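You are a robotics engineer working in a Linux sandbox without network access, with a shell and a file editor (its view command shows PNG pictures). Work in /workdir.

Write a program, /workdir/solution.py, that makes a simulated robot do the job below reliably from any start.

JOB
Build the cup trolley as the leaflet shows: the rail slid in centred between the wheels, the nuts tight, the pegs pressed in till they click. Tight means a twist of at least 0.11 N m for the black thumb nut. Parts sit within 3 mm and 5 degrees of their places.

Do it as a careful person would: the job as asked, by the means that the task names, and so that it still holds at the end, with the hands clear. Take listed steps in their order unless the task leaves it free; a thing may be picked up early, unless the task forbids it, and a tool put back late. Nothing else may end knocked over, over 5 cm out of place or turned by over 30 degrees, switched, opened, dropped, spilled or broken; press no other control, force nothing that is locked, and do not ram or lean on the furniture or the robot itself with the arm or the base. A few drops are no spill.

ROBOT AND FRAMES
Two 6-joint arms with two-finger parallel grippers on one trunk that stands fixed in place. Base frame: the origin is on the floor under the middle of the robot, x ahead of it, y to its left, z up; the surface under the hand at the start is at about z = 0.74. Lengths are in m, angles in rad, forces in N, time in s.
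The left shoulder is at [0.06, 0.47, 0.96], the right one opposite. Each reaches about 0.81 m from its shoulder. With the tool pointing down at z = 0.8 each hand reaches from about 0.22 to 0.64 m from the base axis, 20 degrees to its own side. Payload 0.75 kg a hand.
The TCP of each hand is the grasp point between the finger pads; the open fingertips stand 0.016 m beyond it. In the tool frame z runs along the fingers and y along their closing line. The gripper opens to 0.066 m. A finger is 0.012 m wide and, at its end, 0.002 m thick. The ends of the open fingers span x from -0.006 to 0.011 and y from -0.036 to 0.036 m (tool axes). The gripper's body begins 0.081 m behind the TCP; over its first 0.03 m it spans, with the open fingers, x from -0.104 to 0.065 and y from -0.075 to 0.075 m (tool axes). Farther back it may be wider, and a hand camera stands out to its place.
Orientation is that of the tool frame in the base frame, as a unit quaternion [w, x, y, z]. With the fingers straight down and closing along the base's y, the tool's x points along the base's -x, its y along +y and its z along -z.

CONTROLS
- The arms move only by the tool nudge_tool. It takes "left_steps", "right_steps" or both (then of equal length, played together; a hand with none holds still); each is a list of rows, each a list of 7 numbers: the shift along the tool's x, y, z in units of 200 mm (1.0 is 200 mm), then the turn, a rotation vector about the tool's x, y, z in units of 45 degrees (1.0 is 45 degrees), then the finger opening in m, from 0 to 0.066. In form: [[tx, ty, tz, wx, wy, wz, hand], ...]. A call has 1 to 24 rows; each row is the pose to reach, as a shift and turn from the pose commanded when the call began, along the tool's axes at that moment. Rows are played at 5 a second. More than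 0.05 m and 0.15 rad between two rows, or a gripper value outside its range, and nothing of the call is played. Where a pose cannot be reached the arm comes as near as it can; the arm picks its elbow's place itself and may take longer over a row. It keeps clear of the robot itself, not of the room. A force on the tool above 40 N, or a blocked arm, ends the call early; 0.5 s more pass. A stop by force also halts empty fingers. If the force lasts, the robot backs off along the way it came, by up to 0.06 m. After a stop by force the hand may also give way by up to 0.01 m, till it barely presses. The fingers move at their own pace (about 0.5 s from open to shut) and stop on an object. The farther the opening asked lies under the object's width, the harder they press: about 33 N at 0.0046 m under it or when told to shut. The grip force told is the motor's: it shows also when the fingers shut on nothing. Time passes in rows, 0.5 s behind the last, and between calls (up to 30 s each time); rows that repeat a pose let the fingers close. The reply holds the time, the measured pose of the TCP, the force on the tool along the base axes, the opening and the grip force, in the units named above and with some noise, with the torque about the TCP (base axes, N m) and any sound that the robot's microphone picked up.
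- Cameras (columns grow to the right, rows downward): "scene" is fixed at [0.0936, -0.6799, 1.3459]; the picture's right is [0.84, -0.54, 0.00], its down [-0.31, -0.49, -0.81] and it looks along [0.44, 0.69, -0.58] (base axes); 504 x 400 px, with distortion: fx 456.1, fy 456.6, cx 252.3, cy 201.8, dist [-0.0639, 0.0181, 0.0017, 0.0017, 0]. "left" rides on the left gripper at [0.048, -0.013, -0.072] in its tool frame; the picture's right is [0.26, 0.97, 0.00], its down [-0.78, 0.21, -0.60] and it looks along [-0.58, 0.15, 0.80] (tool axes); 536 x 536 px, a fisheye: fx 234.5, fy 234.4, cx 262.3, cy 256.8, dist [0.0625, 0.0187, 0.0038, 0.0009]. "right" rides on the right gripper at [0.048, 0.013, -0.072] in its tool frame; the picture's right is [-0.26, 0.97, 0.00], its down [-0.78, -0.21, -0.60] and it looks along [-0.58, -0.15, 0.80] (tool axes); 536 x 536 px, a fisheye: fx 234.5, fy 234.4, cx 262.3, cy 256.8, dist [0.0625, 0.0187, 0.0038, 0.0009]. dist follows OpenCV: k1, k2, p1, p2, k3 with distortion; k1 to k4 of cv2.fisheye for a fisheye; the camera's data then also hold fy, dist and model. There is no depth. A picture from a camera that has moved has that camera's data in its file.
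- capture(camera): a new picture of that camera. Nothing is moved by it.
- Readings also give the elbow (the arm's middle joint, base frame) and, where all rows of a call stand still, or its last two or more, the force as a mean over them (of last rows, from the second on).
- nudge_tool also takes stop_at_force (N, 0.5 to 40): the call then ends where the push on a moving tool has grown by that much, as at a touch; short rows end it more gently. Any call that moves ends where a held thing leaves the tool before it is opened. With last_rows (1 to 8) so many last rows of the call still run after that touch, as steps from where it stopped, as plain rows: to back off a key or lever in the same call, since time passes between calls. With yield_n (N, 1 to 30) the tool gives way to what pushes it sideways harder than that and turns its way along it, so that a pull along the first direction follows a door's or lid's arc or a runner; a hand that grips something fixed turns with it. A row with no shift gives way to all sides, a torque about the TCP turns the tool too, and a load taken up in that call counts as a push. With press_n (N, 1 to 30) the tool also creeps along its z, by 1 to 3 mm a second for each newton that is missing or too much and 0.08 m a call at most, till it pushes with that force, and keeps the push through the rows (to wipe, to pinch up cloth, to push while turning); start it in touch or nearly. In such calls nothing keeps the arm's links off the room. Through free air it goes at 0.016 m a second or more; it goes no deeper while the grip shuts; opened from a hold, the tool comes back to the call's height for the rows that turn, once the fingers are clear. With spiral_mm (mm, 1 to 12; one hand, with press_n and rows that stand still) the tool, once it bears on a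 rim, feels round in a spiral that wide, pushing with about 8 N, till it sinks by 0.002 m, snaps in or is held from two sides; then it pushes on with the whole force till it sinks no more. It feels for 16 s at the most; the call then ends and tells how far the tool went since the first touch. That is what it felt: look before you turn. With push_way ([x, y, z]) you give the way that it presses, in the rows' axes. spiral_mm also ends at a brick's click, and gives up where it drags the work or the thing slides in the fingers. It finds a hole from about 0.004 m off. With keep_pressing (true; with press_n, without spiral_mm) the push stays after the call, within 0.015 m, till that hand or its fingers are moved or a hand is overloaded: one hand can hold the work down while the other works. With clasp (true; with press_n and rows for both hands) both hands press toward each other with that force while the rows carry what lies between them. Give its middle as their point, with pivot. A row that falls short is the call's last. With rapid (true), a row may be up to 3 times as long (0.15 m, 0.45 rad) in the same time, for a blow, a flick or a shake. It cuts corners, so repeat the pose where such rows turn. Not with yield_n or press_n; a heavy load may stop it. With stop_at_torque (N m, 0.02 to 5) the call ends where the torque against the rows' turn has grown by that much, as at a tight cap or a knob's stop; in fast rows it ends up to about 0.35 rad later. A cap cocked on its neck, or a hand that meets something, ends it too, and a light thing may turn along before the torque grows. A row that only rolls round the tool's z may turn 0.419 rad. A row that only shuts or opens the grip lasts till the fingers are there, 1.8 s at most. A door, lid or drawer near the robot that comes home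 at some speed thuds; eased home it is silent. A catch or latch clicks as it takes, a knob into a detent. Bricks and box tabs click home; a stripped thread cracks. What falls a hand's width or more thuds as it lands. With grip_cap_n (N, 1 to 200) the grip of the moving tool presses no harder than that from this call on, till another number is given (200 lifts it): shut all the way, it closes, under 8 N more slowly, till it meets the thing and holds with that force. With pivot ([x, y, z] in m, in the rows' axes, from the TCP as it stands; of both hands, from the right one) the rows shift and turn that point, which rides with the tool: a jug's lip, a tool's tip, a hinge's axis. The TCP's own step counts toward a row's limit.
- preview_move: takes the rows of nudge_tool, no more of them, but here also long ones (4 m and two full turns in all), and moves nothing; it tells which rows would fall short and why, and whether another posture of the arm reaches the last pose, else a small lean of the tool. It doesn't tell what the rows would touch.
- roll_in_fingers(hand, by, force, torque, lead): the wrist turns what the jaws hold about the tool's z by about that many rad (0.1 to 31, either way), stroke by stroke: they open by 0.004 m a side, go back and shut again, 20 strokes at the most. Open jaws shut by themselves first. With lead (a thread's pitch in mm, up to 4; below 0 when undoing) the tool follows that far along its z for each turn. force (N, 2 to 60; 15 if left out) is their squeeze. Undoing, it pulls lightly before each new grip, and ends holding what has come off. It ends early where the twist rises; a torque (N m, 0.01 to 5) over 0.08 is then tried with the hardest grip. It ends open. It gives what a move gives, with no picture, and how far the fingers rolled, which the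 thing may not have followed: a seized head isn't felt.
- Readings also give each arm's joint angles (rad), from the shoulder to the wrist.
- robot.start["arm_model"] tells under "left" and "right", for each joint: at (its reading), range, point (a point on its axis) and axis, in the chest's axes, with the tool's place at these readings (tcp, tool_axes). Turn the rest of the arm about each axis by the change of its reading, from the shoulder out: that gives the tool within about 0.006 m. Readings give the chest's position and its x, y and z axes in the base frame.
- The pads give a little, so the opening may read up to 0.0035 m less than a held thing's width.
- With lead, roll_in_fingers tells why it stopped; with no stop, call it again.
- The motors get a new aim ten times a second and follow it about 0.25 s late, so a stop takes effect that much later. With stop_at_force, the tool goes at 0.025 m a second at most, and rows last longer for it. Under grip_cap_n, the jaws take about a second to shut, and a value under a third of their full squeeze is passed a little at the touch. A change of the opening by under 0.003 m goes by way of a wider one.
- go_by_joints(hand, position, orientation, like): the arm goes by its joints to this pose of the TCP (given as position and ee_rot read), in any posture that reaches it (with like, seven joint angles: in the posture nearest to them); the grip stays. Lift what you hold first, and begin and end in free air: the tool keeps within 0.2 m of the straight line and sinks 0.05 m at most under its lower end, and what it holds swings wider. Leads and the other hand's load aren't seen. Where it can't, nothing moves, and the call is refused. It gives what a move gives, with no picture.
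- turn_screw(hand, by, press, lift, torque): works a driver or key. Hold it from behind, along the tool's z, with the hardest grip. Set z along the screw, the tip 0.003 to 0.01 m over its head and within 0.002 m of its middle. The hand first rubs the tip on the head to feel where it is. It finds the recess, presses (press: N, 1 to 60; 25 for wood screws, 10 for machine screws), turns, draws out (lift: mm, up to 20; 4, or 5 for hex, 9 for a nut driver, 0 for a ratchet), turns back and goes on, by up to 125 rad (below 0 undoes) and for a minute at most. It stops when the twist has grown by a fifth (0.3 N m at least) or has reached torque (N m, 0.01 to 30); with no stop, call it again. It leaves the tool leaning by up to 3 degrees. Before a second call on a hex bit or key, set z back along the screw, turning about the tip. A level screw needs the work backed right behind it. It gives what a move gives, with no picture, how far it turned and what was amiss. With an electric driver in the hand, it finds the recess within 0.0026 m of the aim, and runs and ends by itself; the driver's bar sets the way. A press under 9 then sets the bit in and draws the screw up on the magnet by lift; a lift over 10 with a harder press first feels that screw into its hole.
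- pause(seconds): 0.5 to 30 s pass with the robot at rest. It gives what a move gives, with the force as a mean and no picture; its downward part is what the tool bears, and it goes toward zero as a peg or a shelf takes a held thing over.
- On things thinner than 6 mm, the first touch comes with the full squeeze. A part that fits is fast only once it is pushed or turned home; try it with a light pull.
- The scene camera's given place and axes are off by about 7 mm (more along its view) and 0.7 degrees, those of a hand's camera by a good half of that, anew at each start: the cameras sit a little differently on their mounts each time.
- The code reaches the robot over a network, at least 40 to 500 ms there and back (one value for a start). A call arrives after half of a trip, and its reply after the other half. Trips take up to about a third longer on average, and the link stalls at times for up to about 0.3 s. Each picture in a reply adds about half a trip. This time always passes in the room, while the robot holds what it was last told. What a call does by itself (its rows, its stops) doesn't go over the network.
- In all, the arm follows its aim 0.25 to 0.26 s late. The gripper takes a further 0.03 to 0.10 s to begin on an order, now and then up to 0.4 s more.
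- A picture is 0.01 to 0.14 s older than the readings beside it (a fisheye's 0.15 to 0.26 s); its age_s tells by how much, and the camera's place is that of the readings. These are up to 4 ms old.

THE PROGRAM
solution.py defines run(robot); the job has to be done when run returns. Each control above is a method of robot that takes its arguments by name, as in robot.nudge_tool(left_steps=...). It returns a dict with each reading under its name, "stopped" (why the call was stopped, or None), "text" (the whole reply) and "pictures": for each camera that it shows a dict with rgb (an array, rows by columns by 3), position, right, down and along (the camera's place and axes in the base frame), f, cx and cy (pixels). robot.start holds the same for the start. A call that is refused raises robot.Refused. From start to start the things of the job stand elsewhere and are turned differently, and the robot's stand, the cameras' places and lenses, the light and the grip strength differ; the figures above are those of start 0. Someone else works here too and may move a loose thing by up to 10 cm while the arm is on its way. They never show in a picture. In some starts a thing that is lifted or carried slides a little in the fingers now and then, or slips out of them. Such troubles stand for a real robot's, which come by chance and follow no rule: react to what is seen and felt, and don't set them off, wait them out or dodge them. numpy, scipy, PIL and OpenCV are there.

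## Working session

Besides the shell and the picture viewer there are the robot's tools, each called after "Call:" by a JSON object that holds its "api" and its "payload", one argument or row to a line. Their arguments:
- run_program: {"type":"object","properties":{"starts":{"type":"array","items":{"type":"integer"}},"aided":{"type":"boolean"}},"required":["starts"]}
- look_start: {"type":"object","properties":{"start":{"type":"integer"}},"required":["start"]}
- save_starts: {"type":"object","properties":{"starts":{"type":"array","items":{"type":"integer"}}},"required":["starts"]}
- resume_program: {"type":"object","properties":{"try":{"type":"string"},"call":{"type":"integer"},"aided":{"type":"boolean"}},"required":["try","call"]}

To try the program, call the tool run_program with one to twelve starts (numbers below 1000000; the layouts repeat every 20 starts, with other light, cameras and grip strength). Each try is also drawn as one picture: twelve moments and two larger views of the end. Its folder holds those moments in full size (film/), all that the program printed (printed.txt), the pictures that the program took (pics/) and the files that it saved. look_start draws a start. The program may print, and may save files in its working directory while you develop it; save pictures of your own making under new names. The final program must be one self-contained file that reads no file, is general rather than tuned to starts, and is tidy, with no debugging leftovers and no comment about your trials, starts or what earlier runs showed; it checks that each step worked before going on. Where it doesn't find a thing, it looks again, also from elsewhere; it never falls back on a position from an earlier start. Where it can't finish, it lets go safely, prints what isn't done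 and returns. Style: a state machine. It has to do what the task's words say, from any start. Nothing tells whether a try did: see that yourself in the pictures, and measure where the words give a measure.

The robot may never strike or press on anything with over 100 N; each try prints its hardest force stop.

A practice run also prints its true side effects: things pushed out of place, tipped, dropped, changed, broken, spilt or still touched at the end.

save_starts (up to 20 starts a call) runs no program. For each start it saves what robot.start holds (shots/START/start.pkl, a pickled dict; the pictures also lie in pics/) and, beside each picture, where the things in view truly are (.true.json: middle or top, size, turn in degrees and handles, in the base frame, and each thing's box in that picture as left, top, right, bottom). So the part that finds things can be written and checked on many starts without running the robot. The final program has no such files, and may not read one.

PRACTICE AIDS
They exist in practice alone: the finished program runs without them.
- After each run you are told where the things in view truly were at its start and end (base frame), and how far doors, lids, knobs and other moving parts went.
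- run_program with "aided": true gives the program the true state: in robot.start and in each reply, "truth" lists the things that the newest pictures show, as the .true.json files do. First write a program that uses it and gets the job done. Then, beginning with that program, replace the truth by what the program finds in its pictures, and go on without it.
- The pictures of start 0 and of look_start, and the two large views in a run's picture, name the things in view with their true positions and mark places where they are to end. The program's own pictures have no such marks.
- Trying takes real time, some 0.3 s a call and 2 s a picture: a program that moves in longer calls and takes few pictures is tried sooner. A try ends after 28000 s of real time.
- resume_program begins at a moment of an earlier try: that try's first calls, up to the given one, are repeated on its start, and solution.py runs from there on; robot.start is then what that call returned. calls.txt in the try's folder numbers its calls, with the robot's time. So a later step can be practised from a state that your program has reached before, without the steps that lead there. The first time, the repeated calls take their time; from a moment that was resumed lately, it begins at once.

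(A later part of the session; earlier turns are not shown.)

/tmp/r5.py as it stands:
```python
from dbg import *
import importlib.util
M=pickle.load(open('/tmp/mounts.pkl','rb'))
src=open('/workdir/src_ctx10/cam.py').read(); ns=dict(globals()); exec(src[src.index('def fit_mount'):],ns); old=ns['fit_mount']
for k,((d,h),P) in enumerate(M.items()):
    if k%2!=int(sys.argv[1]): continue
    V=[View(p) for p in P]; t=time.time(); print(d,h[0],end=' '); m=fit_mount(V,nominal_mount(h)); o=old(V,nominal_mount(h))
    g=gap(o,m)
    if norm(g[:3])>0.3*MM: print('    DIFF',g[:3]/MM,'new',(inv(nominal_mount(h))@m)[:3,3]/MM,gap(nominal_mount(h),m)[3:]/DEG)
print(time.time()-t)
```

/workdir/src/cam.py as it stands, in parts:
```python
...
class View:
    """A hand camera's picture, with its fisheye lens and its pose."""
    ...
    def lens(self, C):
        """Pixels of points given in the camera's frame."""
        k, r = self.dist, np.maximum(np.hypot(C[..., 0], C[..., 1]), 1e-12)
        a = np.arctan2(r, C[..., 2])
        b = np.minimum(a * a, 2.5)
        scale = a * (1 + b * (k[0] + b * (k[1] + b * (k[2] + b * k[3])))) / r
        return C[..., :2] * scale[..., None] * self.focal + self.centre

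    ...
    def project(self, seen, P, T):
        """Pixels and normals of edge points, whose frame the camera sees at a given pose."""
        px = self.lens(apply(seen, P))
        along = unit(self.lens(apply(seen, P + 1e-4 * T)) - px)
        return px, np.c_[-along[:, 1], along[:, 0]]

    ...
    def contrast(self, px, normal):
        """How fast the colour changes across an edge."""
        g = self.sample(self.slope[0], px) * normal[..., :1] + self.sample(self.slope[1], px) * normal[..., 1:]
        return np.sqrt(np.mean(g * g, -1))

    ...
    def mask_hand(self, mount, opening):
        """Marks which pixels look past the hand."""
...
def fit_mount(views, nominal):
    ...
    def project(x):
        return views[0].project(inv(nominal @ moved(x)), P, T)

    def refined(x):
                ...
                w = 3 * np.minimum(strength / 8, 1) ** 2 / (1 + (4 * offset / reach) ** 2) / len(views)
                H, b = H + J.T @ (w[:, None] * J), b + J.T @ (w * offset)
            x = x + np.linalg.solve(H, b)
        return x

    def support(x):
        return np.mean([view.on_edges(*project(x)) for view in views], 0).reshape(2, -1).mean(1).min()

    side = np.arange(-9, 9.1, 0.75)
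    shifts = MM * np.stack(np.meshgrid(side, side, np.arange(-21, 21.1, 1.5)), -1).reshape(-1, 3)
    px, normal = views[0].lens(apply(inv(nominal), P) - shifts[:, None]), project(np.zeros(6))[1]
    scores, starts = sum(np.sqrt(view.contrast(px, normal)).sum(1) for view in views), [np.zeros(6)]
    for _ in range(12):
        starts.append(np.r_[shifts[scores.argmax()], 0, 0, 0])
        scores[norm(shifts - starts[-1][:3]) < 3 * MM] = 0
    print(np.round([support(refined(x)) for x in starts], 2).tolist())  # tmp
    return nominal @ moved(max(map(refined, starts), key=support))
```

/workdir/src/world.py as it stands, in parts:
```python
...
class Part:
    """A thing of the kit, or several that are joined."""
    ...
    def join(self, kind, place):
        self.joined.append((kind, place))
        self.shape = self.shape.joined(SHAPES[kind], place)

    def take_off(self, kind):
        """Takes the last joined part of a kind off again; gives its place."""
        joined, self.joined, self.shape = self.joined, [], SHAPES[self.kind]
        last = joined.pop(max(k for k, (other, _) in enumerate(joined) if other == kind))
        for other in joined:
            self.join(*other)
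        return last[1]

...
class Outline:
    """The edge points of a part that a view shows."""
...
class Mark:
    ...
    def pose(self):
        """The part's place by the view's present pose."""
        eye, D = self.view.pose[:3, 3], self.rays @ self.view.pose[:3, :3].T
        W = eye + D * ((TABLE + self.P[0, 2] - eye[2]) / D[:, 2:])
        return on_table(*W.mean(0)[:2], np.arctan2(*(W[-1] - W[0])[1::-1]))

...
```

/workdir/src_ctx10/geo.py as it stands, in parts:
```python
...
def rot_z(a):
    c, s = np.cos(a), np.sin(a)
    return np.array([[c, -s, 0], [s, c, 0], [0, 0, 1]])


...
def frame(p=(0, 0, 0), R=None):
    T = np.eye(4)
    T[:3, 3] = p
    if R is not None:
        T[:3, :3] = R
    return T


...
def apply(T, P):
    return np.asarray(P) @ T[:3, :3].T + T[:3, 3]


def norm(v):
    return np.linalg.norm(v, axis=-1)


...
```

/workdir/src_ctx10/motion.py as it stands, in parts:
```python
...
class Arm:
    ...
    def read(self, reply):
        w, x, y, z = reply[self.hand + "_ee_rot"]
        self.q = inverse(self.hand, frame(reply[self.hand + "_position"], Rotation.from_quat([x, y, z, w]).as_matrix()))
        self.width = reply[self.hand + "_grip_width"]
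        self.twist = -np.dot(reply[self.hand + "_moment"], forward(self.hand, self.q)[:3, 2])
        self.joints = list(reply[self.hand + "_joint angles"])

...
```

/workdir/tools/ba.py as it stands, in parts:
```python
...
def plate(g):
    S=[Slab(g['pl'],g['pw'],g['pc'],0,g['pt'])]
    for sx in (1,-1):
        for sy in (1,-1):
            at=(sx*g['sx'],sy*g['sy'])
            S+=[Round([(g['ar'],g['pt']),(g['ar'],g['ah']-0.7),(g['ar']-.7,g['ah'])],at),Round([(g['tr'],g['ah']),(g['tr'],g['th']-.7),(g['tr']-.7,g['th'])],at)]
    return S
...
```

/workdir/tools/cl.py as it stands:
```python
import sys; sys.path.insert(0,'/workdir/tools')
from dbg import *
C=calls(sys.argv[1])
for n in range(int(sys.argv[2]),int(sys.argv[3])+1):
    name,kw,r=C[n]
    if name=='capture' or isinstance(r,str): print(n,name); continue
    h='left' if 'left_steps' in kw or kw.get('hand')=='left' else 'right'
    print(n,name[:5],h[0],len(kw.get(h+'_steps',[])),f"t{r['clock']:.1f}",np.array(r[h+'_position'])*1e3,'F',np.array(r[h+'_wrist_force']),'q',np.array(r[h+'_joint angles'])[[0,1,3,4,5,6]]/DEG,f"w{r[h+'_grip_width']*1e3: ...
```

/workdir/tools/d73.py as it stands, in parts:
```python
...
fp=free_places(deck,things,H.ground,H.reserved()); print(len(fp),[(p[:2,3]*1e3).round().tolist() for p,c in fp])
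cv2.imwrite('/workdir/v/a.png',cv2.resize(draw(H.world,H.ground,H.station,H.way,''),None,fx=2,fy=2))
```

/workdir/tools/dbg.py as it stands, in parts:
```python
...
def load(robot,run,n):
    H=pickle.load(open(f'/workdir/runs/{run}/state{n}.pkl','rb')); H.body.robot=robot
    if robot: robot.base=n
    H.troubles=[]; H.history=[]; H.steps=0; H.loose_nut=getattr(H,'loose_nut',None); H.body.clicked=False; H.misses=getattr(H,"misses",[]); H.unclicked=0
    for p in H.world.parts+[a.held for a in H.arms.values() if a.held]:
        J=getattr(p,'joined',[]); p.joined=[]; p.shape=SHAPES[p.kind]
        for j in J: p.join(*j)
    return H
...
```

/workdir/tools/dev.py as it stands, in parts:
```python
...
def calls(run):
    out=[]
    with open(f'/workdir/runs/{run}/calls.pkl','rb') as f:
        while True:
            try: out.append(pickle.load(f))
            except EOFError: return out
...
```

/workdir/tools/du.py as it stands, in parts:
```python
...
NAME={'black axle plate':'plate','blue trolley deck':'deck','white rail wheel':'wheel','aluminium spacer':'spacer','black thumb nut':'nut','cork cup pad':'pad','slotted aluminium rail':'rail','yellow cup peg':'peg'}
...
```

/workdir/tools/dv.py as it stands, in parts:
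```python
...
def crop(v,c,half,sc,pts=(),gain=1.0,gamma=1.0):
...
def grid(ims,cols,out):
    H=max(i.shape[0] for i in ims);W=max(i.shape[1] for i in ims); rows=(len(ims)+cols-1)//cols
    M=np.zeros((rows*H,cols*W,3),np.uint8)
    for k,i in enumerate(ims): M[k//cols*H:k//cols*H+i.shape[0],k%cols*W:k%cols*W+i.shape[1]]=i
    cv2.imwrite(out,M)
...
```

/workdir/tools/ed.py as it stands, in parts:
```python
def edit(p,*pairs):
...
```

```bash
cd /workdir; export PYTHONPATH=$PYTHONPATH:/workdir/tools OMP_NUM_THREADS=1 OPENBLAS_NUM_THREADS=1; cat > /tmp/e3.py <<'E'
from ed import edit
edit('src/cam.py',(('    side = np.arange(-9, 9.1','    for _ in range(12):'),'''    def contrasts(shifts):
        px, normal = views[0].lens(apply(inv(nominal), P) - shifts[:, None]), project(np.zeros(6))[1]
        return sum(np.sqrt(view.contrast(px, normal)).sum(1) for view in views)

    side = np.arange(-12, 12.1, 0.75)
    shifts = MM * np.stack(np.meshgrid(side, side, 2 * side), -1).reshape(-1, 3)
    scores, starts = np.concatenate([contrasts(some) for some in np.array_split(shifts, 30)]), [np.zeros(6)]
'''),('''    print(np.round([support(refined(x)) for x in starts], 2).tolist())  # tmp
''',''))
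E
python3 /tmp/e3.py; (python3 /tmp/r5.py 0 > /tmp/a.txt; python3 /tmp/r5.py 1 > /tmp/b.txt) & sed -n 158,215p runs/034_start123/log.txt | cut -c1-200 | grep -v "^  T"; echo; sed -n 80,112p runs/034_start124/log.txt | cut -c1-200| grep -v "^  T"
```

```text
== 243 deck t 511
 take deck [525.5 270.5] left cost 0.0 tilt 0 head 7
 L246 l deck 0.89 [-1.1 -1.5  0.1]
   at [-0.5  0.1  0. ]
 L249 l deck 0.81 [-0.   0.4  0. ]
 L251 l held 0.84 [-0.  -0.   0.1 -0.1  0.   0. ] w38.9 T plate[310,51,28]y-68t0 rail[310,51,28]y-68t0 deck[517,273,59]y164t0
STOPPED 252 stopped in row 20 (left hand): the held thing left the tool; the commanded pose is now the measured one
deck: the deck slipped out of the fingers
== 252 recover t 532
== 254 search t 536
 L257 l plate 0.72 [-0.3 -1.1 -0. ]
 L259 l plate 0.62 [ 1.   0.1 -0.2]
 L261 l plate 0.67 [-1.2 -0.5 -0.1]
   hunt deck 0.71 [ -1.8 -77.1  16.2] [22.5 -0.2 -0.1]
== 261 deck t 545
 take deck [387.1  74.7] right cost 7.8 tilt 21 head -13
 L264 r deck 0.81 [0.5 0.3 0.1]
   at [ 0.2 -1.  -0.8]
 L269 r deck 0.78 [ 1.4 -0.7  0.2]
   lost track [ -3.7   5.3   4.1  39.3   0.  -43.3]
 L277 r deck 0.85 [0.7 1.2 4.7]
 take deck [ 501.3 -199.2] right cost 0.7 tilt 10 head 24
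 L280 r deck 0.84 [-0.2 -0.3 -0. ]
   at [0.5 1.  0.1]
 L283 r deck 0.85 [ 0.5 -1.1  0.1]
 L285 r held 0.85 [ 0.   0.  -0.  -0.  -0.1 -0. ] w38.9 T plate[308,50,28]y-71t0 rail[308,49,28]y-71t0 deck[498,-197,60]y117t0
STOPPED 286 stopped in row 9 (right hand): the held thing left the tool; the commanded pose is now the measured one
deck: the deck slipped out of the fingers
== 286 recover t 625
== 288 search t 629
 L291 r plate 0.84 [-1.8 -0.3 -2. ]
 L293 r plate 0.86 [ 0.6 -0.6 -0.3]
 L295 r plate 0.80 [-0.6  0.3  0.1]
   hunt deck 0.39 [-277.   -99.2    2.1] [1.2 0.1 8.1]
== 295 deck t 638
 take deck [ 496.9 -181.1] right cost 0.8 tilt 10 head 24
 L297 r deck 0.37 [-0.4  0.5 -0. ]
deck: the deck isn't where it was
== 297 recover t 654
== 299 survey t 659
   peg 0.94
   peg 0.88
   peg 0.83
== 320 centre_rail t 698
 L323 r plate 0.81 [-0.4  0.5  0.1]
   rail 0.87 -1.0
== 323 deck t 724

   seat 0.94 [ 0.1  0.2 -0. ]
== 127 wheels t 318
 take wheel [ 562.6 -323.6] right cost 0.1 tilt 0 head -7
 L129 r wheel 0.93 [-0.2  0.2  0. ]
   at [ 0.8 -0.1  1. ]
STOPPED 133 stopped in row 11 (right hand): the held thing left the tool; the commanded pose is now the measured one
wheels: the wheel slipped out of the fingers
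== 133 recover t 333
== 135 search t 337
 L138 r plate 0.91 [-0.5  0.1  0. ]
 L140 r plate 0.85 [ 0.1 -0.4 -0.2]
 L142 r plate 0.83 [-0.   0.6  0. ]
   hunt wheel 0.82 [-137.3 -182.7   -0.4] [  1.3   4.4 -66.5]
== 142 wheels t 347
 take wheel [ 513. -233.] right cost 0.1 tilt 0 head 3
 L144 r wheel 0.00 [0. 0. 0.]
wheels: the wheel isn't where it was
== 144 recover t 355
== 146 survey t 360
   peg 1.00
   peg 1.00
   peg 0.99
== 167 set_plate t 404
== 167 spacers t 404
== 167 wheels t 404
```

```bash
cd /workdir; export PYTHONPATH=$PYTHONPATH:/workdir/tools OMP_NUM_THREADS=1 OPENBLAS_NUM_THREADS=1; cat > tools/ro.py <<'E'
"""true offsets of rail/deck along the plate, at each rail estimate and at the end"""
from dbg import *
import glob,re
for d in sorted(glob.glob(f'/workdir/runs/{sys.argv[1]}_*')):
    C=calls(d.split('/')[-1]); out=[]; last=None
    for n,(name,k,r) in enumerate(C):
        if name!='capture': continue
        T={NAME.get(t['name']):t for t in r.get('truth') or []}
        if 'plate' in T and 'rail' in T and 'deck' in T and T['deck']['centre'][2]<0.792 and norm(np.subtract(T['deck']['centre'][:2],T['plate']['centre'][:2]))<0.004:
            p=T['plate']; R=rot_z(p['yaw']*DEG); last=(np.subtract(T['rail']['centre'],p['centre'])@R)[:2]*1e3,(np.subtract(T['deck']['centre'],p['centre'])@R)[:2]*1e3; out.append(last[0][0])
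    est=re.findall(r'rail 0\.\d+ (-?[\d.]+)',open(d+'/log.txt').read())
    print(d[-8:],est,last,np.array(out[-14:]).round(1))
E
python3 tools/ro.py 034; cat /tmp/a.txt /tmp/b.txt | tr ' ' '\n' | grep -c start;  grep -o "0[0-9_a-z]* . *DIFF.*" /tmp/a.txt /tmp/b.txt
```

```text
start123 ['-40.5', '-0.8', '-1.0', '-1.0'] (array([0., 0.]), array([-0.9,  0.3])) [0.9 0.  0.  0.  0.  0.  0.  0.  0.  0.  0.  0.  0.  0. ]
start124 ['-38.9', '0.3', '1.0'] (array([2. , 0.2]), array([0., 0.])) [3.1 3.1 3.1 3.1 3.1 3.1 3.1 3.1 3.  3.  3.  3.  3.  2. ]
start126 ['-42.3', '-0.5', '-0.5'] (array([ 0.8, -0.5]), array([0., 0.])) [0.  0.  0.  0.  0.  0.  0.  0.  0.  0.  0.8 0.8 0.8 0.8]
start128 ['-41.1', '0.1', '-0.1'] (array([-1.3, -0.5]), array([0., 0.])) [-0.9 -0.9 -0.9 -1.3 -1.3 -1.3 -1.3 -1.3 -1.3 -1.3 -1.3 -1.3 -1.3 -1.3]
start129 [] None []
start133 ['-42.6', '-0.8', '-1.1'] (array([0., 0.]), array([ 0.9, -0.3])) [0. 0. 0. 0. 0. 0. 0. 0. 0. 0. 0. 0. 0. 0.]
start134 ['-40.4', '-2.2', '-2.2', '-1.2', '-1.7', '-0.6'] (array([0., 0.]), array([0., 0.])) [0. 0. 0. 0. 0. 0. 0. 0. 0. 0. 0. 0. 0. 0.]
start135 ['-41.3', '0.1', '-0.7'] (array([0., 0.]), array([1. , 0.2])) [0. 0. 0. 0. 0. 0. 0. 0. 0. 0. 0. 0. 0. 0.]
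start137 ['-42.5', '-0.5', '-0.3'] (array([-1.2, -0.7]), array([ 0.7, -1.2])) [-1.  -1.  -1.  -1.  -1.  -1.  -1.  -1.  -1.2 -1.2 -1.2 -1.2 -1.2 -1.2]
start138 ['-42.4', '-0.8', '-1.5', '-0.7'] (array([0., 0.]), array([0., 0.])) [-0.8 -0.8 -0.8 -0.8 -0.8 -0.8 -0.8 -0.6  0.   0.   0.   0.   0.   0. ]
start139 ['-40.1', '-0.3', '-1.1', '-1.1'] (array([-2.2,  0.3]), array([0.6, 1.3])) [-2.2 -2.2 -2.2 -2.2 -2.2 -2.2 -2.2 -2.2 -2.2 -2.2 -2.2 -2.2 -2.2 -2.2]
45
```

```bash
cd /workdir; export PYTHONPATH=$PYTHONPATH:/workdir/tools OMP_NUM_THREADS=1 OPENBLAS_NUM_THREADS=1; sed -n 312,375p runs/034_start126/log.txt | cut -c1-150 | grep -v "^  T"; echo; sed -n 178,196p runs/034_start128/log.txt | cut -c1-200| grep -v "^  T"; python3 tools/cl.py 034_start128 320 336; echo;  sed -n 34,70p runs/034_start135/log.txt | cut -c1-200
```

```text
   lean (np.float64(0.93), array([-0.1, -0.3]))
== 631 pegs t 1197
 take peg [320.8 109.3] right cost 5.6 tilt 18 head 11
 L633 r peg 0.85 [-0.  -0.9  0.1]
   at [ 0.  -1.1  0.4]
 L636 r peg 0.79 [ 0.4 -0.1  0. ]
 L639 r plate 0.67 [ 0.6  0.3 -0.3] held 0.75 [-0.2 -0.   0.   0.  -0.3 -0. ] w10.5
   sunk -0.3 [0.7 0.6]
   sunk -0.6 [1.2 1.6]
   sunk -0.3 [0.7 0.9]
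 L646 r plate 0.62 [0.2 0.4 0.3] held 0.89 [-0.2 -0.   0.   0.1 -0.3 -0. ] w10.5
   sunk -0.9 [1.4 0.9]
   sunk -1.0 [1.2 1.4]
   sunk -0.9 [1.5 1.1]
 L653 r plate 0.64 [ 0.5 -0.  -0.1] held 0.95 [ 0.  -0.  -0.   0.1  0.1 -0. ] w10.5
   sunk -0.6 [ 0.9 -0.1]
   sunk -0.6 [1.9 2.4]
   sunk -0.7 [ 1.5 -1.1]
 L658 r plate 0.62 [-0.3  0.3  0. ] held 0.92 [-0. -0. -0.  0.  0. -0.] w10.5
   sunk -0.7 [1.5 0.5]
   sunk -0.9 [1.2 1.1]
   sunk -0.8 [2.  1.4]
 L663 r plate 0.62 [-0.  -0.4  0.1] held 0.91 [ 0.  -0.  -0.  -0.   0.1  0. ] w10.5
pegs: the peg doesn't go in
== 663 recover t 1280
 L665 r holder 0.80 [ 0.  -0.6  0.9] held 0.88 [-0.3 -0.1  0.1  0.1 -0.5 -0. ] w10.5
   sunk 7.7 [ 0.7 -1.7]
 L672 r peg 0.94 [-1.  -0.1 -0. ]
== 672 survey t 1296
   peg 0.96
   peg 0.87
== 693 nuts t 1336
== 693 pad t 1336
== 693 pegs t 1336
 take peg [319.1 110.3] right cost 5.7 tilt 18 head 14
 L696 r peg 0.93 [ 0.4 -1.9  0. ]
   at [ 0.6 -0.7 -0.8]
 L699 r peg 0.76 [0.5 0.2 0. ]
 L702 r plate 0.70 [ 0.9  0.1 -0.1] held 0.79 [-0.1 -0.1  0.   0.  -0.1 -0. ] w10.4
   sunk -0.4 [-0.1  0.5]
   sunk -0.6 [0.7 2.2]
   sunk 2.4 [-0.  -1.4]
 L707 r plate 0.62 [ 0.6 -0.1 -0.3] held 0.83 [ 1.6 -0.1 -0.6  0.4  3.1 -0. ] w10.7
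   press 4 [-0.3 -2.2 38. ]
   heard: snap
   press 6 [-0.2 -2.2 36.2]
 L713 r plate 0.75 [0.5 0.9 0.2]
   lean (np.float64(0.85), array([ 0.4, -0.2]))
== 713 pegs t 1392
 take peg [340.7  47.9] left cost 9.2 tilt 0 head 107
 L716 l peg 0.83 [ 0.3  0.7 -0. ]
   at [ 0.5 -0.3  0.4]
 L719 l peg 0.67 [ 1.2 -0.9 -0. ]
 L722 l plate 0.79 [ 0.3 -0.8 -0.1] held 0.80 [ 1.9  0.2 -1.6 -0.6  0.5  0. ] w10.3
   sunk 0.8 [1.7 0. ]
   sunk 3.3 [-0.  -0.3]
 L727 l plate 0.72 [-0.2 -0.  -0.1] held 0.84 [ 1.6  0.2 -0.2  0.2  2.9 -0. ] w10.2

 L305 r plate 0.69 [-0.  0.  0.]
   nut 0.93 [0.  0.7 0.4] [ 0.4  0.  -1.7] 0.31 turned 39.3
== 311 nuts t 616
 take nut [340.7 220.4] left cost 2.3 tilt 0 head 1
 L315 l nut 0.98 [0.1 0.4 0. ]
   at [ 0.6 -0.4 -0.2]
 L321 l plate 0.79 [ 2.4  2.  -0.1] held 0.90 [-0.   0.2  0.  -0.  -0.  -0. ] w18.5
STOPPED 324 stopped in row 6 (left hand): the force on the tool passed its limit at 40 N (the readings are from after the stop); the commanded pose is now the measured one
== 324 tighten t 649
 L327 l plate 0.76 [-1.  -1.4 -0.4]
   nut 0.88 [-0.1  0.1  5.3] [ 1.2 -1.2 -0.4] [28.2] 0.03 turned 10.8
 L336 l plate 0.79 [ 0.  -0.3  0.1]
   nut 0.89 [-0.2  0.1  4.8] [ 1.  -1.5  1.8] [24.9] 0.02 turned 16.4
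 L342 l plate 0.77 [-0.6  0.4  0.3]
   nut 0.86 [-0.2  0.1  4.2] [-0.1 -0.1 -1.4] [19.6] 0.04 turned 22.0
 L347 l plate 0.69 [-0.2  0.4  0.2]
   nut 0.90 [-0.3  0.3  3.5] [-0.9  0.1 -1.5] [14.0] 0.02 turned 27.5
320 nudge l 7 t643.0 [323.5 -20.  828. ] F [-2.8  3.5 -1.7] q [ 60.7  51.6  52.4   3.1  78.  142.9] w18.5 g32 
321 capture
322 nudge l 5 t645.4 [327.1 -18.6 821.1] F [-4.1  5.1 -1.7] q [ 60.2  51.8  53.3   3.4  76.5 154.4] w18.5 g32 
323 nudge l 4 t646.8 [327.5 -19.3 822. ] F [-1.9  2.1 -1.4] q [ 60.1  51.8  53.1   3.4  76.5 154.6] w18.5 g32 
324 nudge l 24 t648.6 [328.4 -20.2 817.4] F [-1.   1.9 -1.2] q [ 60.2  52.3  53.    3.1  76.  125.7] w18.5 g31 stopped in row 6 (left hand): the force on the tool passed its limit a
325 nudge l 1 t649.6 [327.1 -20.  817.8] F [-5.6  9.1 -0.8] q [ 60.2  52.3  53.    3.5  76.3 125.9] w29.8 g0 
326 nudge l 4 t651.0 [327.5 -20.1 817.3] F [-0.9  3.4 -1.5] q [ 60.2  52.3  53.1   3.4  76.  160.5] w29.8 g0 
327 capture
328 nudge l 4 t652.9 [327.5 -19.9 814.5] F [ 2.6 -3.9 -0.7] q [ 60.2  52.6  53.    3.3  75.9 160.7] w29.8 g0 
329 nudge l 4 t654.3 [327.7 -21.2 816.7] F [ 5.7 -9.7  0.4] q [ 60.2  52.5  52.8   3.4  76.  160.7] w29.8 g0 
330 nudge l 4 t655.7 [327.5 -20.1 816.9] F [ 1.1 -2.4  0. ] q [ 60.2  52.5  52.8   3.3  76.2 160.7] w29.8 g0 
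331 nudge l 1 t656.7 [328.2 -20.3 817. ] F [  7.7 -12.5   3.6] q [ 60.2  52.5  52.9   3.3  76.1 160.7] w18.6 g32 
332 nudge l 2 t657.7 [328.2 -20.3 817.1] F [ 3.3 -5.4  2.8] q [ 60.1  52.4  52.9   3.4  76.  160.6] w18.6 g32 
333 nudge l 15 t661.5 [328.2 -20.2 816.3] F [ 0.2 -0.6  0.1] q [  60.1   52.5   53.     3.5   76.  -160. ] w18.5 g33 
334 nudge l 1 t662.8 [328.1 -19.  816.2] F [-5.4 11.3  0. ] q [  60.1   52.5   52.9    3.4   76.3 -160.2] w28.4 g0 
335 nudge l 16 t666.6 [327.4 -19.7 814.4] F [ 6.3 -9.5  0.6] q [ 60.1  52.5  53.3   3.7  75.7 160.4] w28.4 g0 
336 capture

   at [ 0.2  0.4 -0.1]
 L67 r wheel 0.91 [ 0.3 -0.5  0. ]
== 67 set_plate t 188
  T plate[589,-73,28]y99t0
== 67 clear t 188
  T plate[589,-73,28]y99t0
 take nut [504.6   2.7] left cost 4.2 tilt 18 head 1
   lost track [  0.7  23.3 -43.4  -3.   21.6   1.1]
 L70 l nut 0.96 [-0.6 -0.2  0.1]
   lost track [  0.4 -17.4  41.2   4.1 -19.5   0.8]
   at [ 1.2 -2.   5.4]
 L82 l nut 0.97 [ 1.6 -2.1 -0. ]
== 82 set_plate t 225
  T plate[589,-73,28]y99t0
 take plate [593.4 -78.2] right cost 26.8 tilt 18 head 2
 L85 r plate 0.80 [-0.2 -0.1  0.1]
   at [ 0.2 -0.6 -0.5]
 L89 r plate 0.82 [ 0.3 -0.2 -0. ]
 L93 r plate 0.00 [0. 0. 0.]
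set_plate: the plate isn't where it was put
== 93 recover t 251
  T plate[543,-59,28]y66t0
== 95 survey t 256
  T plate[543,-59,28]y66t0
   peg 1.00
   peg 0.99
   peg 0.99
== 117 set_plate t 303
  T plate[543,-59,28]y66t0
 take plate [547.5 -64.4] right cost 0.8 tilt 10 head 26
 L120 r plate 0.80 [-0.1 -0.1 -0.2]
   at [0.5 1.2 0.7]
 L125 r plate 0.82 [ 0.3 -0.3  0.3]
 L129 r plate 0.80 [-0.2 -0.  -0.3]
== 129 set_plate t 353
  T plate[371,21,28]y79t0
== 129 spacers t 353
```

```bash
cd /workdir; export PYTHONPATH=$PYTHONPATH:/workdir/tools OMP_NUM_THREADS=1 OPENBLAS_NUM_THREADS=1; cat > tools/ro.py <<'E'
"""true offsets of the rail along the plate (mean of parts on it), between rail estimates"""
from dbg import *
import glob,re
for d in sorted(glob.glob(f'/workdir/runs/{sys.argv[1]}_*')):
    L=open(d+'/log.txt').read()
    est=[(int(a),float(b)) for a,b in re.findall(r' L(\d+) r plate[^\n]*\n   rail 0\.\d+ (-?[\d.]+)',L)]
    if not est: continue
    marks={s:int(m[0]) for s in ('deck','nuts','pad','pegs') for m in [re.findall(r'== (\d+) %s'%s,L)] if m}
    C=calls(d.split('/')[-1]); out=[]
    for n,(name,k,r) in enumerate(C):
        if name!='capture': continue
        A=r.get('truth') or []; T={NAME.get(t['name']):t for t in A}
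        if 'plate' in T and 'rail' in T and n>=est[0][0]:
            p=T['plate']; yaw=p['yaw']%180; R=rot_z(yaw*DEG); o=np.array(p['centre'])
            cs=[np.zeros(3)]
            for t in A:
                if NAME.get(t['name']) in('wheel','spacer'):
                    l=(np.array(t['centre'])-o)@R; s=STUDS[norm(STUDS[:,:2]-l[:2]).argmin()]; cs.append(l-s)
            out.append((n,((np.array(T['rail']['centre'])-o)@R-np.mean(cs,0))[0]*1e3))
    out=np.array(out); cuts=sorted([e[0] for e in est[1:]]+list(marks.values())+[9999])
    s=''
    for a,b in zip(cuts,cuts[1:]):
        if a==b: continue
        m=(out[:,0]>=a)&(out[:,0]<b); e=[x for n,x in est if n==a]; st=[k for k,v in marks.items() if v==a]
        if m.any(): s+=f" | {st[0] if st else ''}{' EST %.1f true %.1f'%(e[0],out[m,1][0]) if e else ''} [{out[m,1].mean():.1f}>{out[m,1][-1]:.1f}]"
    print(d[-8:],s)
E
python3 tools/ro.py 034;  python3 tools/ro.py 033; grep -o "0[0-9_a-z]* . *DIFF.*" /tmp/a.txt /tmp/b.txt
```

```text
start123  | deck EST -0.8 true -0.5 [-0.8>-0.9] |  EST -1.0 true -0.9 [-0.9>-0.8] | nuts [-0.3>-0.6] | pad EST -1.0 true -0.6 [-0.6>-0.6] | pegs [-0.5>-0.5]
start124  | deck EST 0.3 true -2.8 [-2.8>-2.8] | nuts [-2.6>-3.2] | pad EST 1.0 true -3.1 [-3.1>-3.1] | pegs [-3.0>-2.3]
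start126  | deck EST -0.5 true 0.1 [0.2>0.2] | nuts [0.3>-0.2] | pad EST -0.5 true -0.2 [-0.2>-0.2] | pegs [-0.3>-1.0]
start128  | deck EST 0.1 true 0.9 [0.9>0.8] | nuts [0.7>0.3] | pad EST -0.1 true 0.9 [0.9>0.9] | pegs [0.9>0.9]
start133  | deck EST -0.8 true -0.6 [-0.6>-0.6] | nuts [0.2>0.1] | pad EST -1.1 true 0.0 [0.0>0.0] | pegs [0.0>0.1]
start134  |  EST -2.2 true -1.6 [-1.6>-1.6] |  EST -2.2 true -1.6 [-1.6>-1.6] | deck EST -1.2 true -0.6 [-0.7>-1.4] | nuts [-1.1>-2.0] |  EST -1.7 true -1.1 [-1.1>-1.1] | pad EST -0.6 true -0.2 [-0.2>-0.2] | pegs [-0.3>-0.3]
start135  | deck EST 0.1 true 0.8 [0.7>0.4] | nuts [-0.0>-0.1] | pad EST -0.7 true -0.2 [-0.2>-0.2] | pegs [-0.2>-0.3]
start137  | deck EST -0.5 true 0.1 [0.2>0.6] | nuts [1.0>1.0] | pad EST -0.3 true 1.0 [1.0>1.0] | pegs [1.0>1.0]
start138  | deck EST -0.8 true -0.9 [-0.9>-0.4] | nuts [-0.2>-0.7] |  EST -1.5 true -0.8 [-0.8>-0.8] | pad EST -0.7 true -0.8 [-0.8>-0.8] | pegs [-0.3>0.2]
start139  | deck EST -0.3 true 0.5 [0.3>-0.5] | nuts [-0.2>-0.6] | pad EST -1.1 true -0.6 [-0.6>-0.6] |  EST -1.1 true -0.6 [0.2>1.9] | pegs [1.9>2.1]
start100  | deck EST -0.2 true 0.7 [0.7>0.7] | nuts [0.3>-0.4] | pad EST -0.6 true 0.4 [0.4>0.4] | pegs [0.4>0.1]
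start101  | deck EST -0.8 true -0.4 [-0.4>-0.5] | nuts [-0.1>-0.9] | pad EST -1.2 true -0.9 [-0.9>-0.9] | pegs [-0.9>-0.9]
start102  | deck EST -0.4 true 0.1 [0.1>-0.1] | nuts [1.0>1.4] | pad EST 1.1 true 1.4 [1.4>1.4] | pegs [1.4>1.4]
start105  | deck EST 1.0 true 1.2 [1.2>1.1] | nuts [1.3>0.4] | pad EST 0.5 true 0.9 [0.9>0.9] | pegs [0.9>1.0]
start106  | deck EST 1.1 true 1.3 [1.4>1.4] | nuts [0.9>0.3] | pad EST -0.5 true 0.4 [0.4>0.4] | pegs [0.3>-0.3]
start107  | deck EST -0.7 true -1.9 [-1.9>-1.9] | nuts [-1.9>-2.0] | pad EST -0.7 true -2.4 [-2.4>-2.4] | pegs [-2.4>-2.2]
start110  |  EST 1.8 true 4.9 [4.9>4.9] |  EST 3.7 true 3.6 [3.6>3.6] | deck EST 0.9 true 1.5 [1.4>1.1] | nuts [1.5>1.8] | pad EST 0.7 true 1.0 [1.0>1.0] | pegs [1.2>0.9]
start111  | deck EST 0.4 true 0.9 [0.9>0.9] | nuts [1.2>1.3] | pad EST 0.5 true 0.9 [0.9>0.9] | pegs [1.1>1.1]
start112  | deck EST -0.3 true 0.2 [0.2>0.2] | nuts [0.1>-0.4] | pad EST -0.4 true -0.2 [-0.2>-0.2] | pegs [-0.3>-0.3]
start116  |  EST -1.6 true -1.3 [-1.3>-1.3] | deck EST -0.7 true -0.6 [-0.6>-0.6] | nuts [-0.6>-1.4] |  EST -1.9 true -1.5 [-1.5>-1.5] |  EST -1.6 true -0.7 [-0.7>-0.7] | pad EST 0.1 true 0.7 [0.7>0.7] | pegs [0.8>0.9]
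```

```bash
cd /workdir; export PYTHONPATH=$PYTHONPATH:/workdir/tools OMP_NUM_THREADS=1 OPENBLAS_NUM_THREADS=1; cat > tools/rl.py <<'E'
"""collects the looks at the rail's end"""
from dbg import *
import glob,re
def looks(d):
    out=[]
    with open(d+'/looks.pkl','rb') as f:
        while True:
            try: out.append(pickle.load(f))
            except EOFError: return {l['n']:l for l in out}
def mkparts(l):
    P=[]
    for k,T,J in l['parts']:
        p=Part(k,T); [p.join(*j) for j in J]; P.append(p)
    return P
def mkview(pic,l):
    v=View(pic); v.hand=l['hand']; v.tool=l['tool']; v.pose=l['tool']@l['mount']; v.mask_hand(l['mount'],l['opening']); return v
if __name__=='__main__':
  S=[]
  for d in sorted(glob.glob(f'/workdir/runs/03[134]_*')):
    L=open(d+'/log.txt').read()
    est=[(int(a),float(b)) for a,b in re.findall(r' L(\d+) r plate[^\n]*\n   rail 0\.\d+ (-?[\d.]+)',L)]
    if not est: continue
    C=calls(d.split('/')[-1]); K=looks(d)
    for n,e in est:
        r=C[n][2]; A=r.get('truth') or []; T={NAME.get(t['name']):t for t in A}; p=T['plate']; R=rot_z(p['yaw']%180*DEG); o=np.array(p['centre']); cs=[np.zeros(3)]
        for t in A:
            if NAME.get(t['name']) in('wheel','spacer'):
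                l=(np.array(t['centre'])-o)@R; s=STUDS[norm(STUDS[:,:2]-l[:2]).argmin()]; cs.append(l-s)
        S.append((d[-12:],n,e,((np.array(T['rail']['centre'])-o)@R-np.mean(cs,0))[0]*1e3,r['pictures']['right'],K[n]))
  pickle.dump(S,open('/tmp/rails.pkl','wb')); print(len(S))
E
python3 tools/rl.py; cat > /tmp/r6.py <<'E'
from rl import *
S=pickle.load(open('/tmp/rails.pkl','rb')); ims=[]
print([(s[0][-3:],s[1],s[2],round(s[3],1)) for s in S if abs(s[2]-s[3])>1.1])
for d,n,e,t,pic,l in S:
    if (d[-3:] in ('124','107') and abs(e)<10) or (d[-3:]=='110' and abs(e-t)>2) or (d[-3:]=='123' and n>500):
        P=mkparts(l); plate=[p for p in P if p.kind=='plate'][0]; v=mkview(pic,l); seat=plate.take_off('rail'); rail=Part('rail',plate.pose@frame((e*MM,0,seat[2,3])))
        im=crop(v,(262,150),150,2.1,[Outline(v,plate,[rail]).project()[0],Outline(v,rail,[plate]).project()[0]],gamma=0.75); cv2.putText(im,f'{d} {n} {e} {t:.1f}',(5,20),0,0.6,(0,255,255),2); ims.append(im)
grid(ims,3,'/workdir/v/a.png')
E
python3 /tmp/r6.py
```

```text
110
[('t77', 624, -0.2, np.float64(1.0)), ('t79', 655, 0.7, np.float64(2.0)), ('101', 261, -42.0, np.float64(-40.8)), ('107', 235, -0.7, np.float64(-1.9)), ('107', 600, -0.7, np.float64(-2.4)), ('110', 253, -45.9, np.float64(-40.5)), ('110', 259, 1.8, np.float64(4.9)), ('124', 240, -38.9, np.float64(-41.3)), ('124', 246, 0.3, np.float64(-2.8)), ('124', 611, 1.0, np.float64(-3.1)), ('133', 615, -1.1, np.float64(0.0)), ('134', 252, -40.4, np.float64(-41.7)), ('137', 573, -0.3, np.float64(1.0))]
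```

View /workdir/v/a.png

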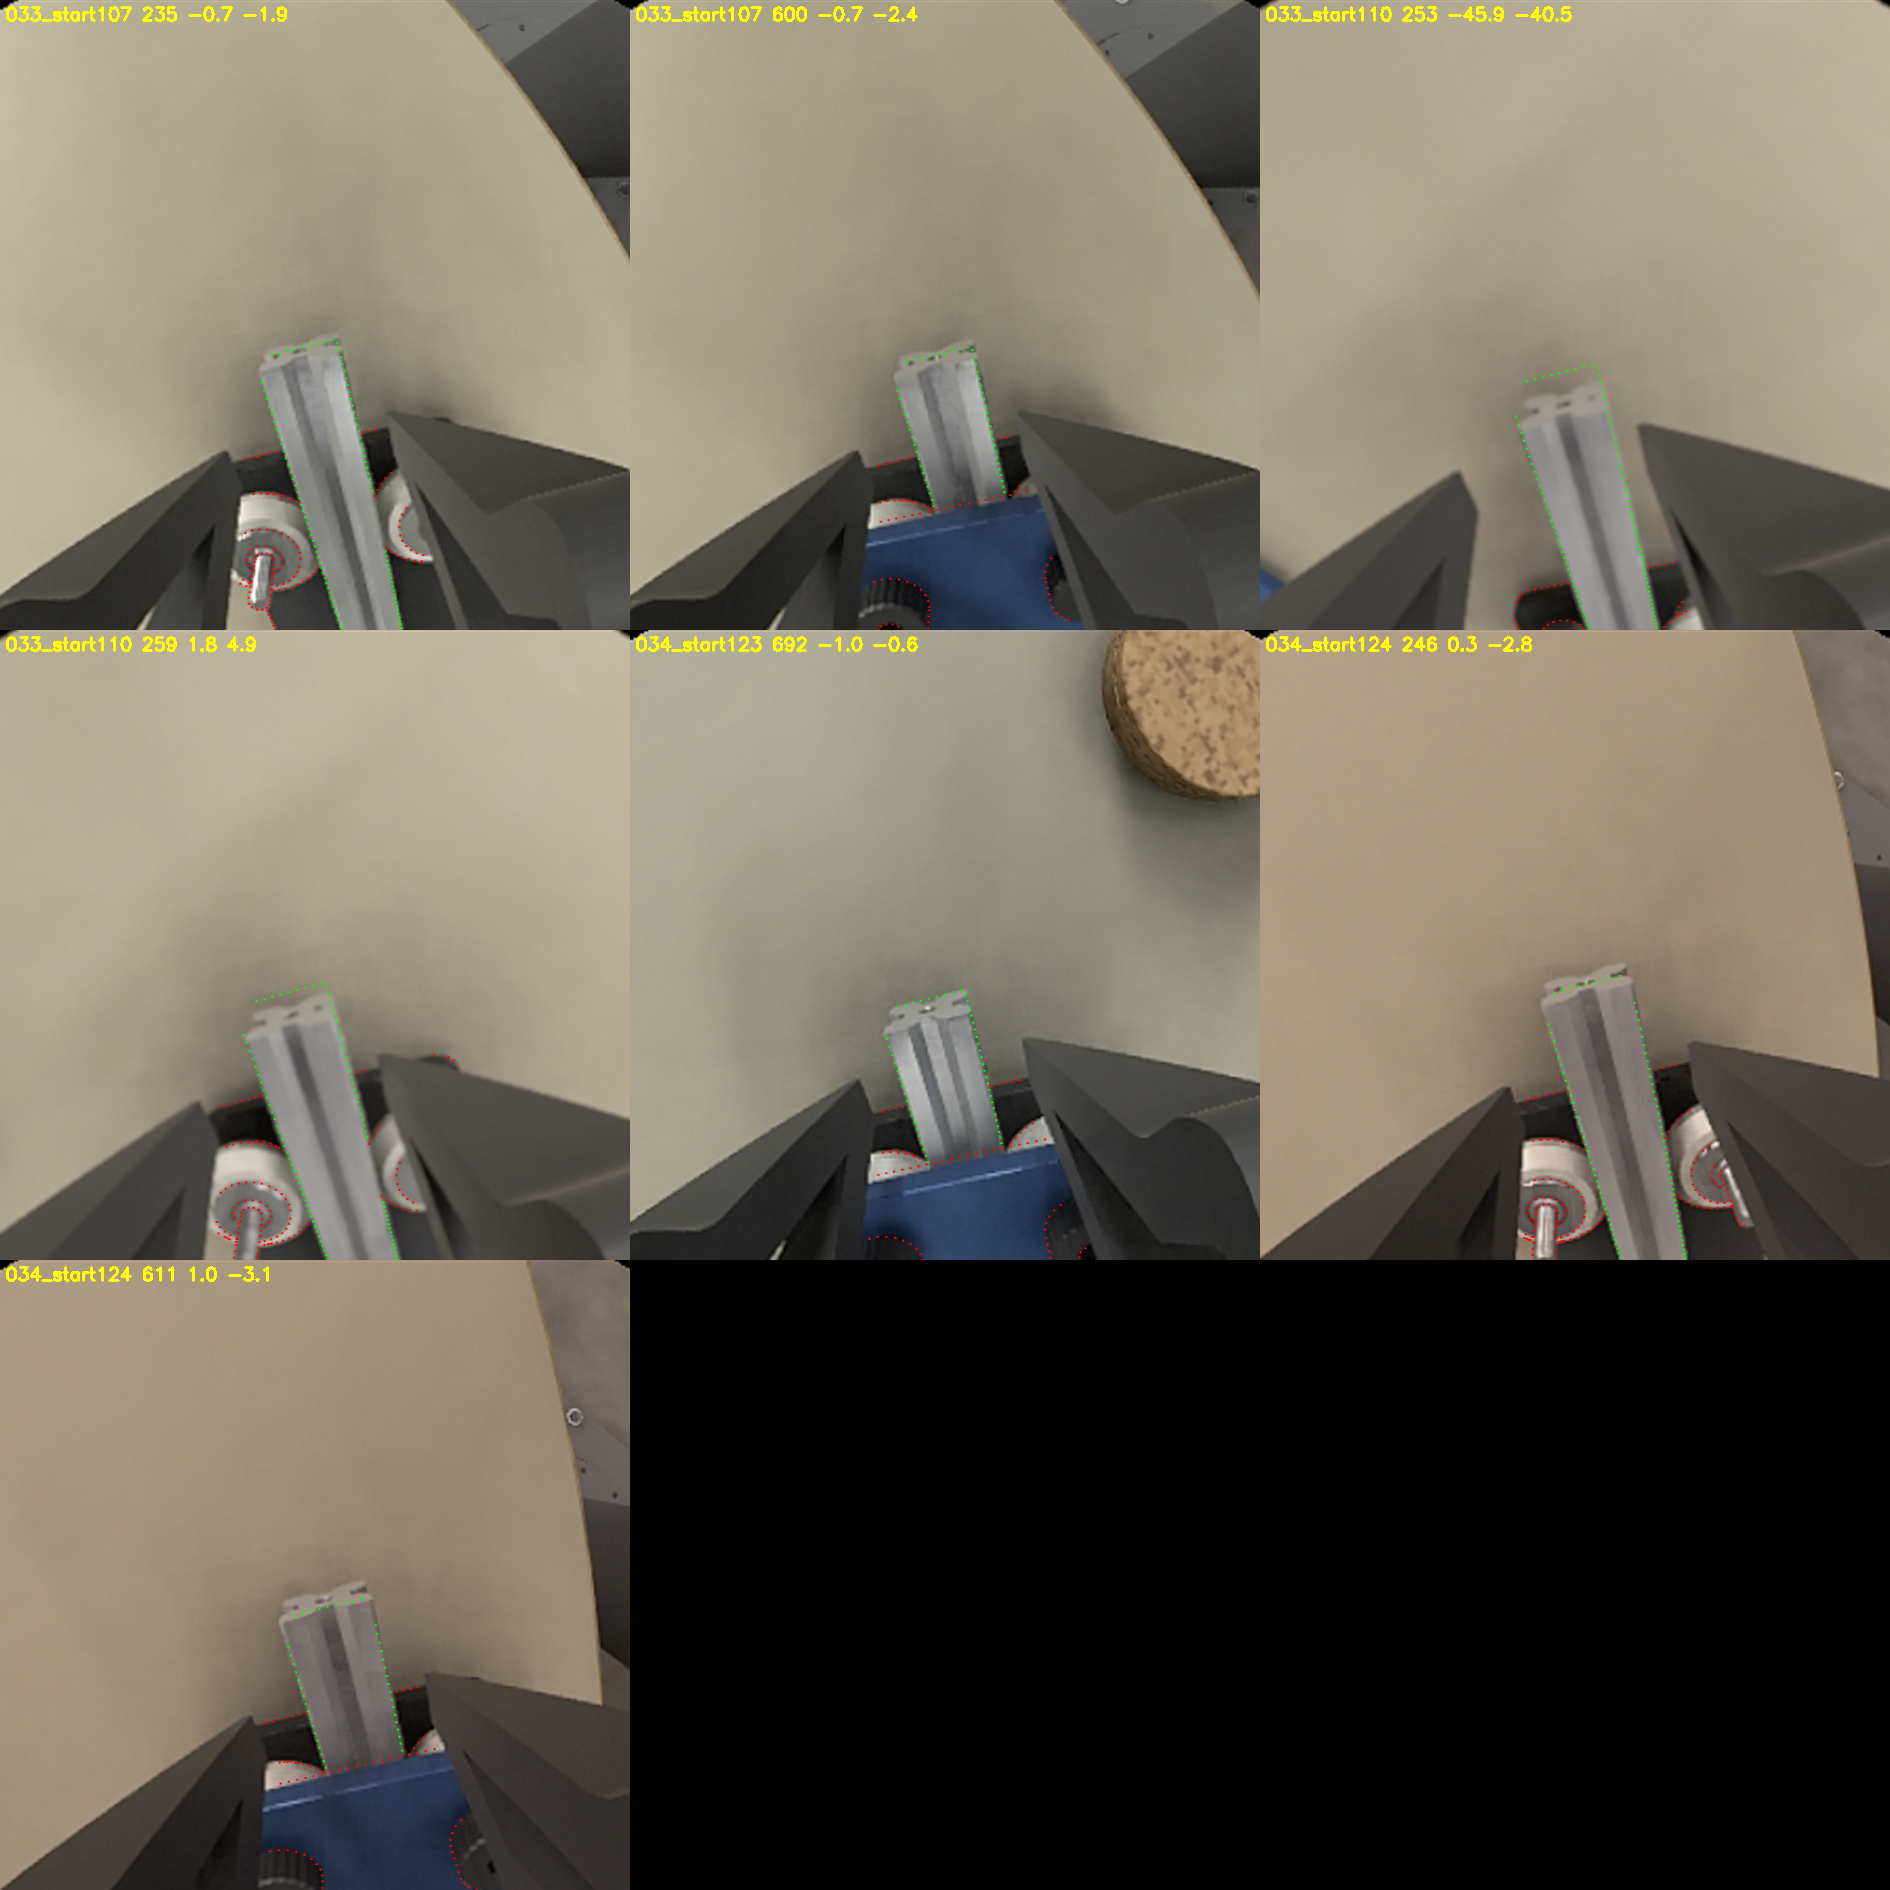

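```bash
cd /workdir; cat /tmp/a.txt /tmp/b.txt | grep -c . ; grep DIFF /tmp/a.txt /tmp/b.txt; ps aux | grep python | head; wc -l src/*.py
```

```text
46
agent    30180  0.0  0.0   4320  2660 ?        S    20:59   0:00 grep python
   157 src/cam.py
   127 src/det.py
   235 src/geo.py
   226 src/hands.py
   615 src/job.py
    81 src/kin.py
    28 src/kit.py
   202 src/motion.py
   268 src/plan.py
   215 src/survey.py
   222 src/world.py
  2376 total
```

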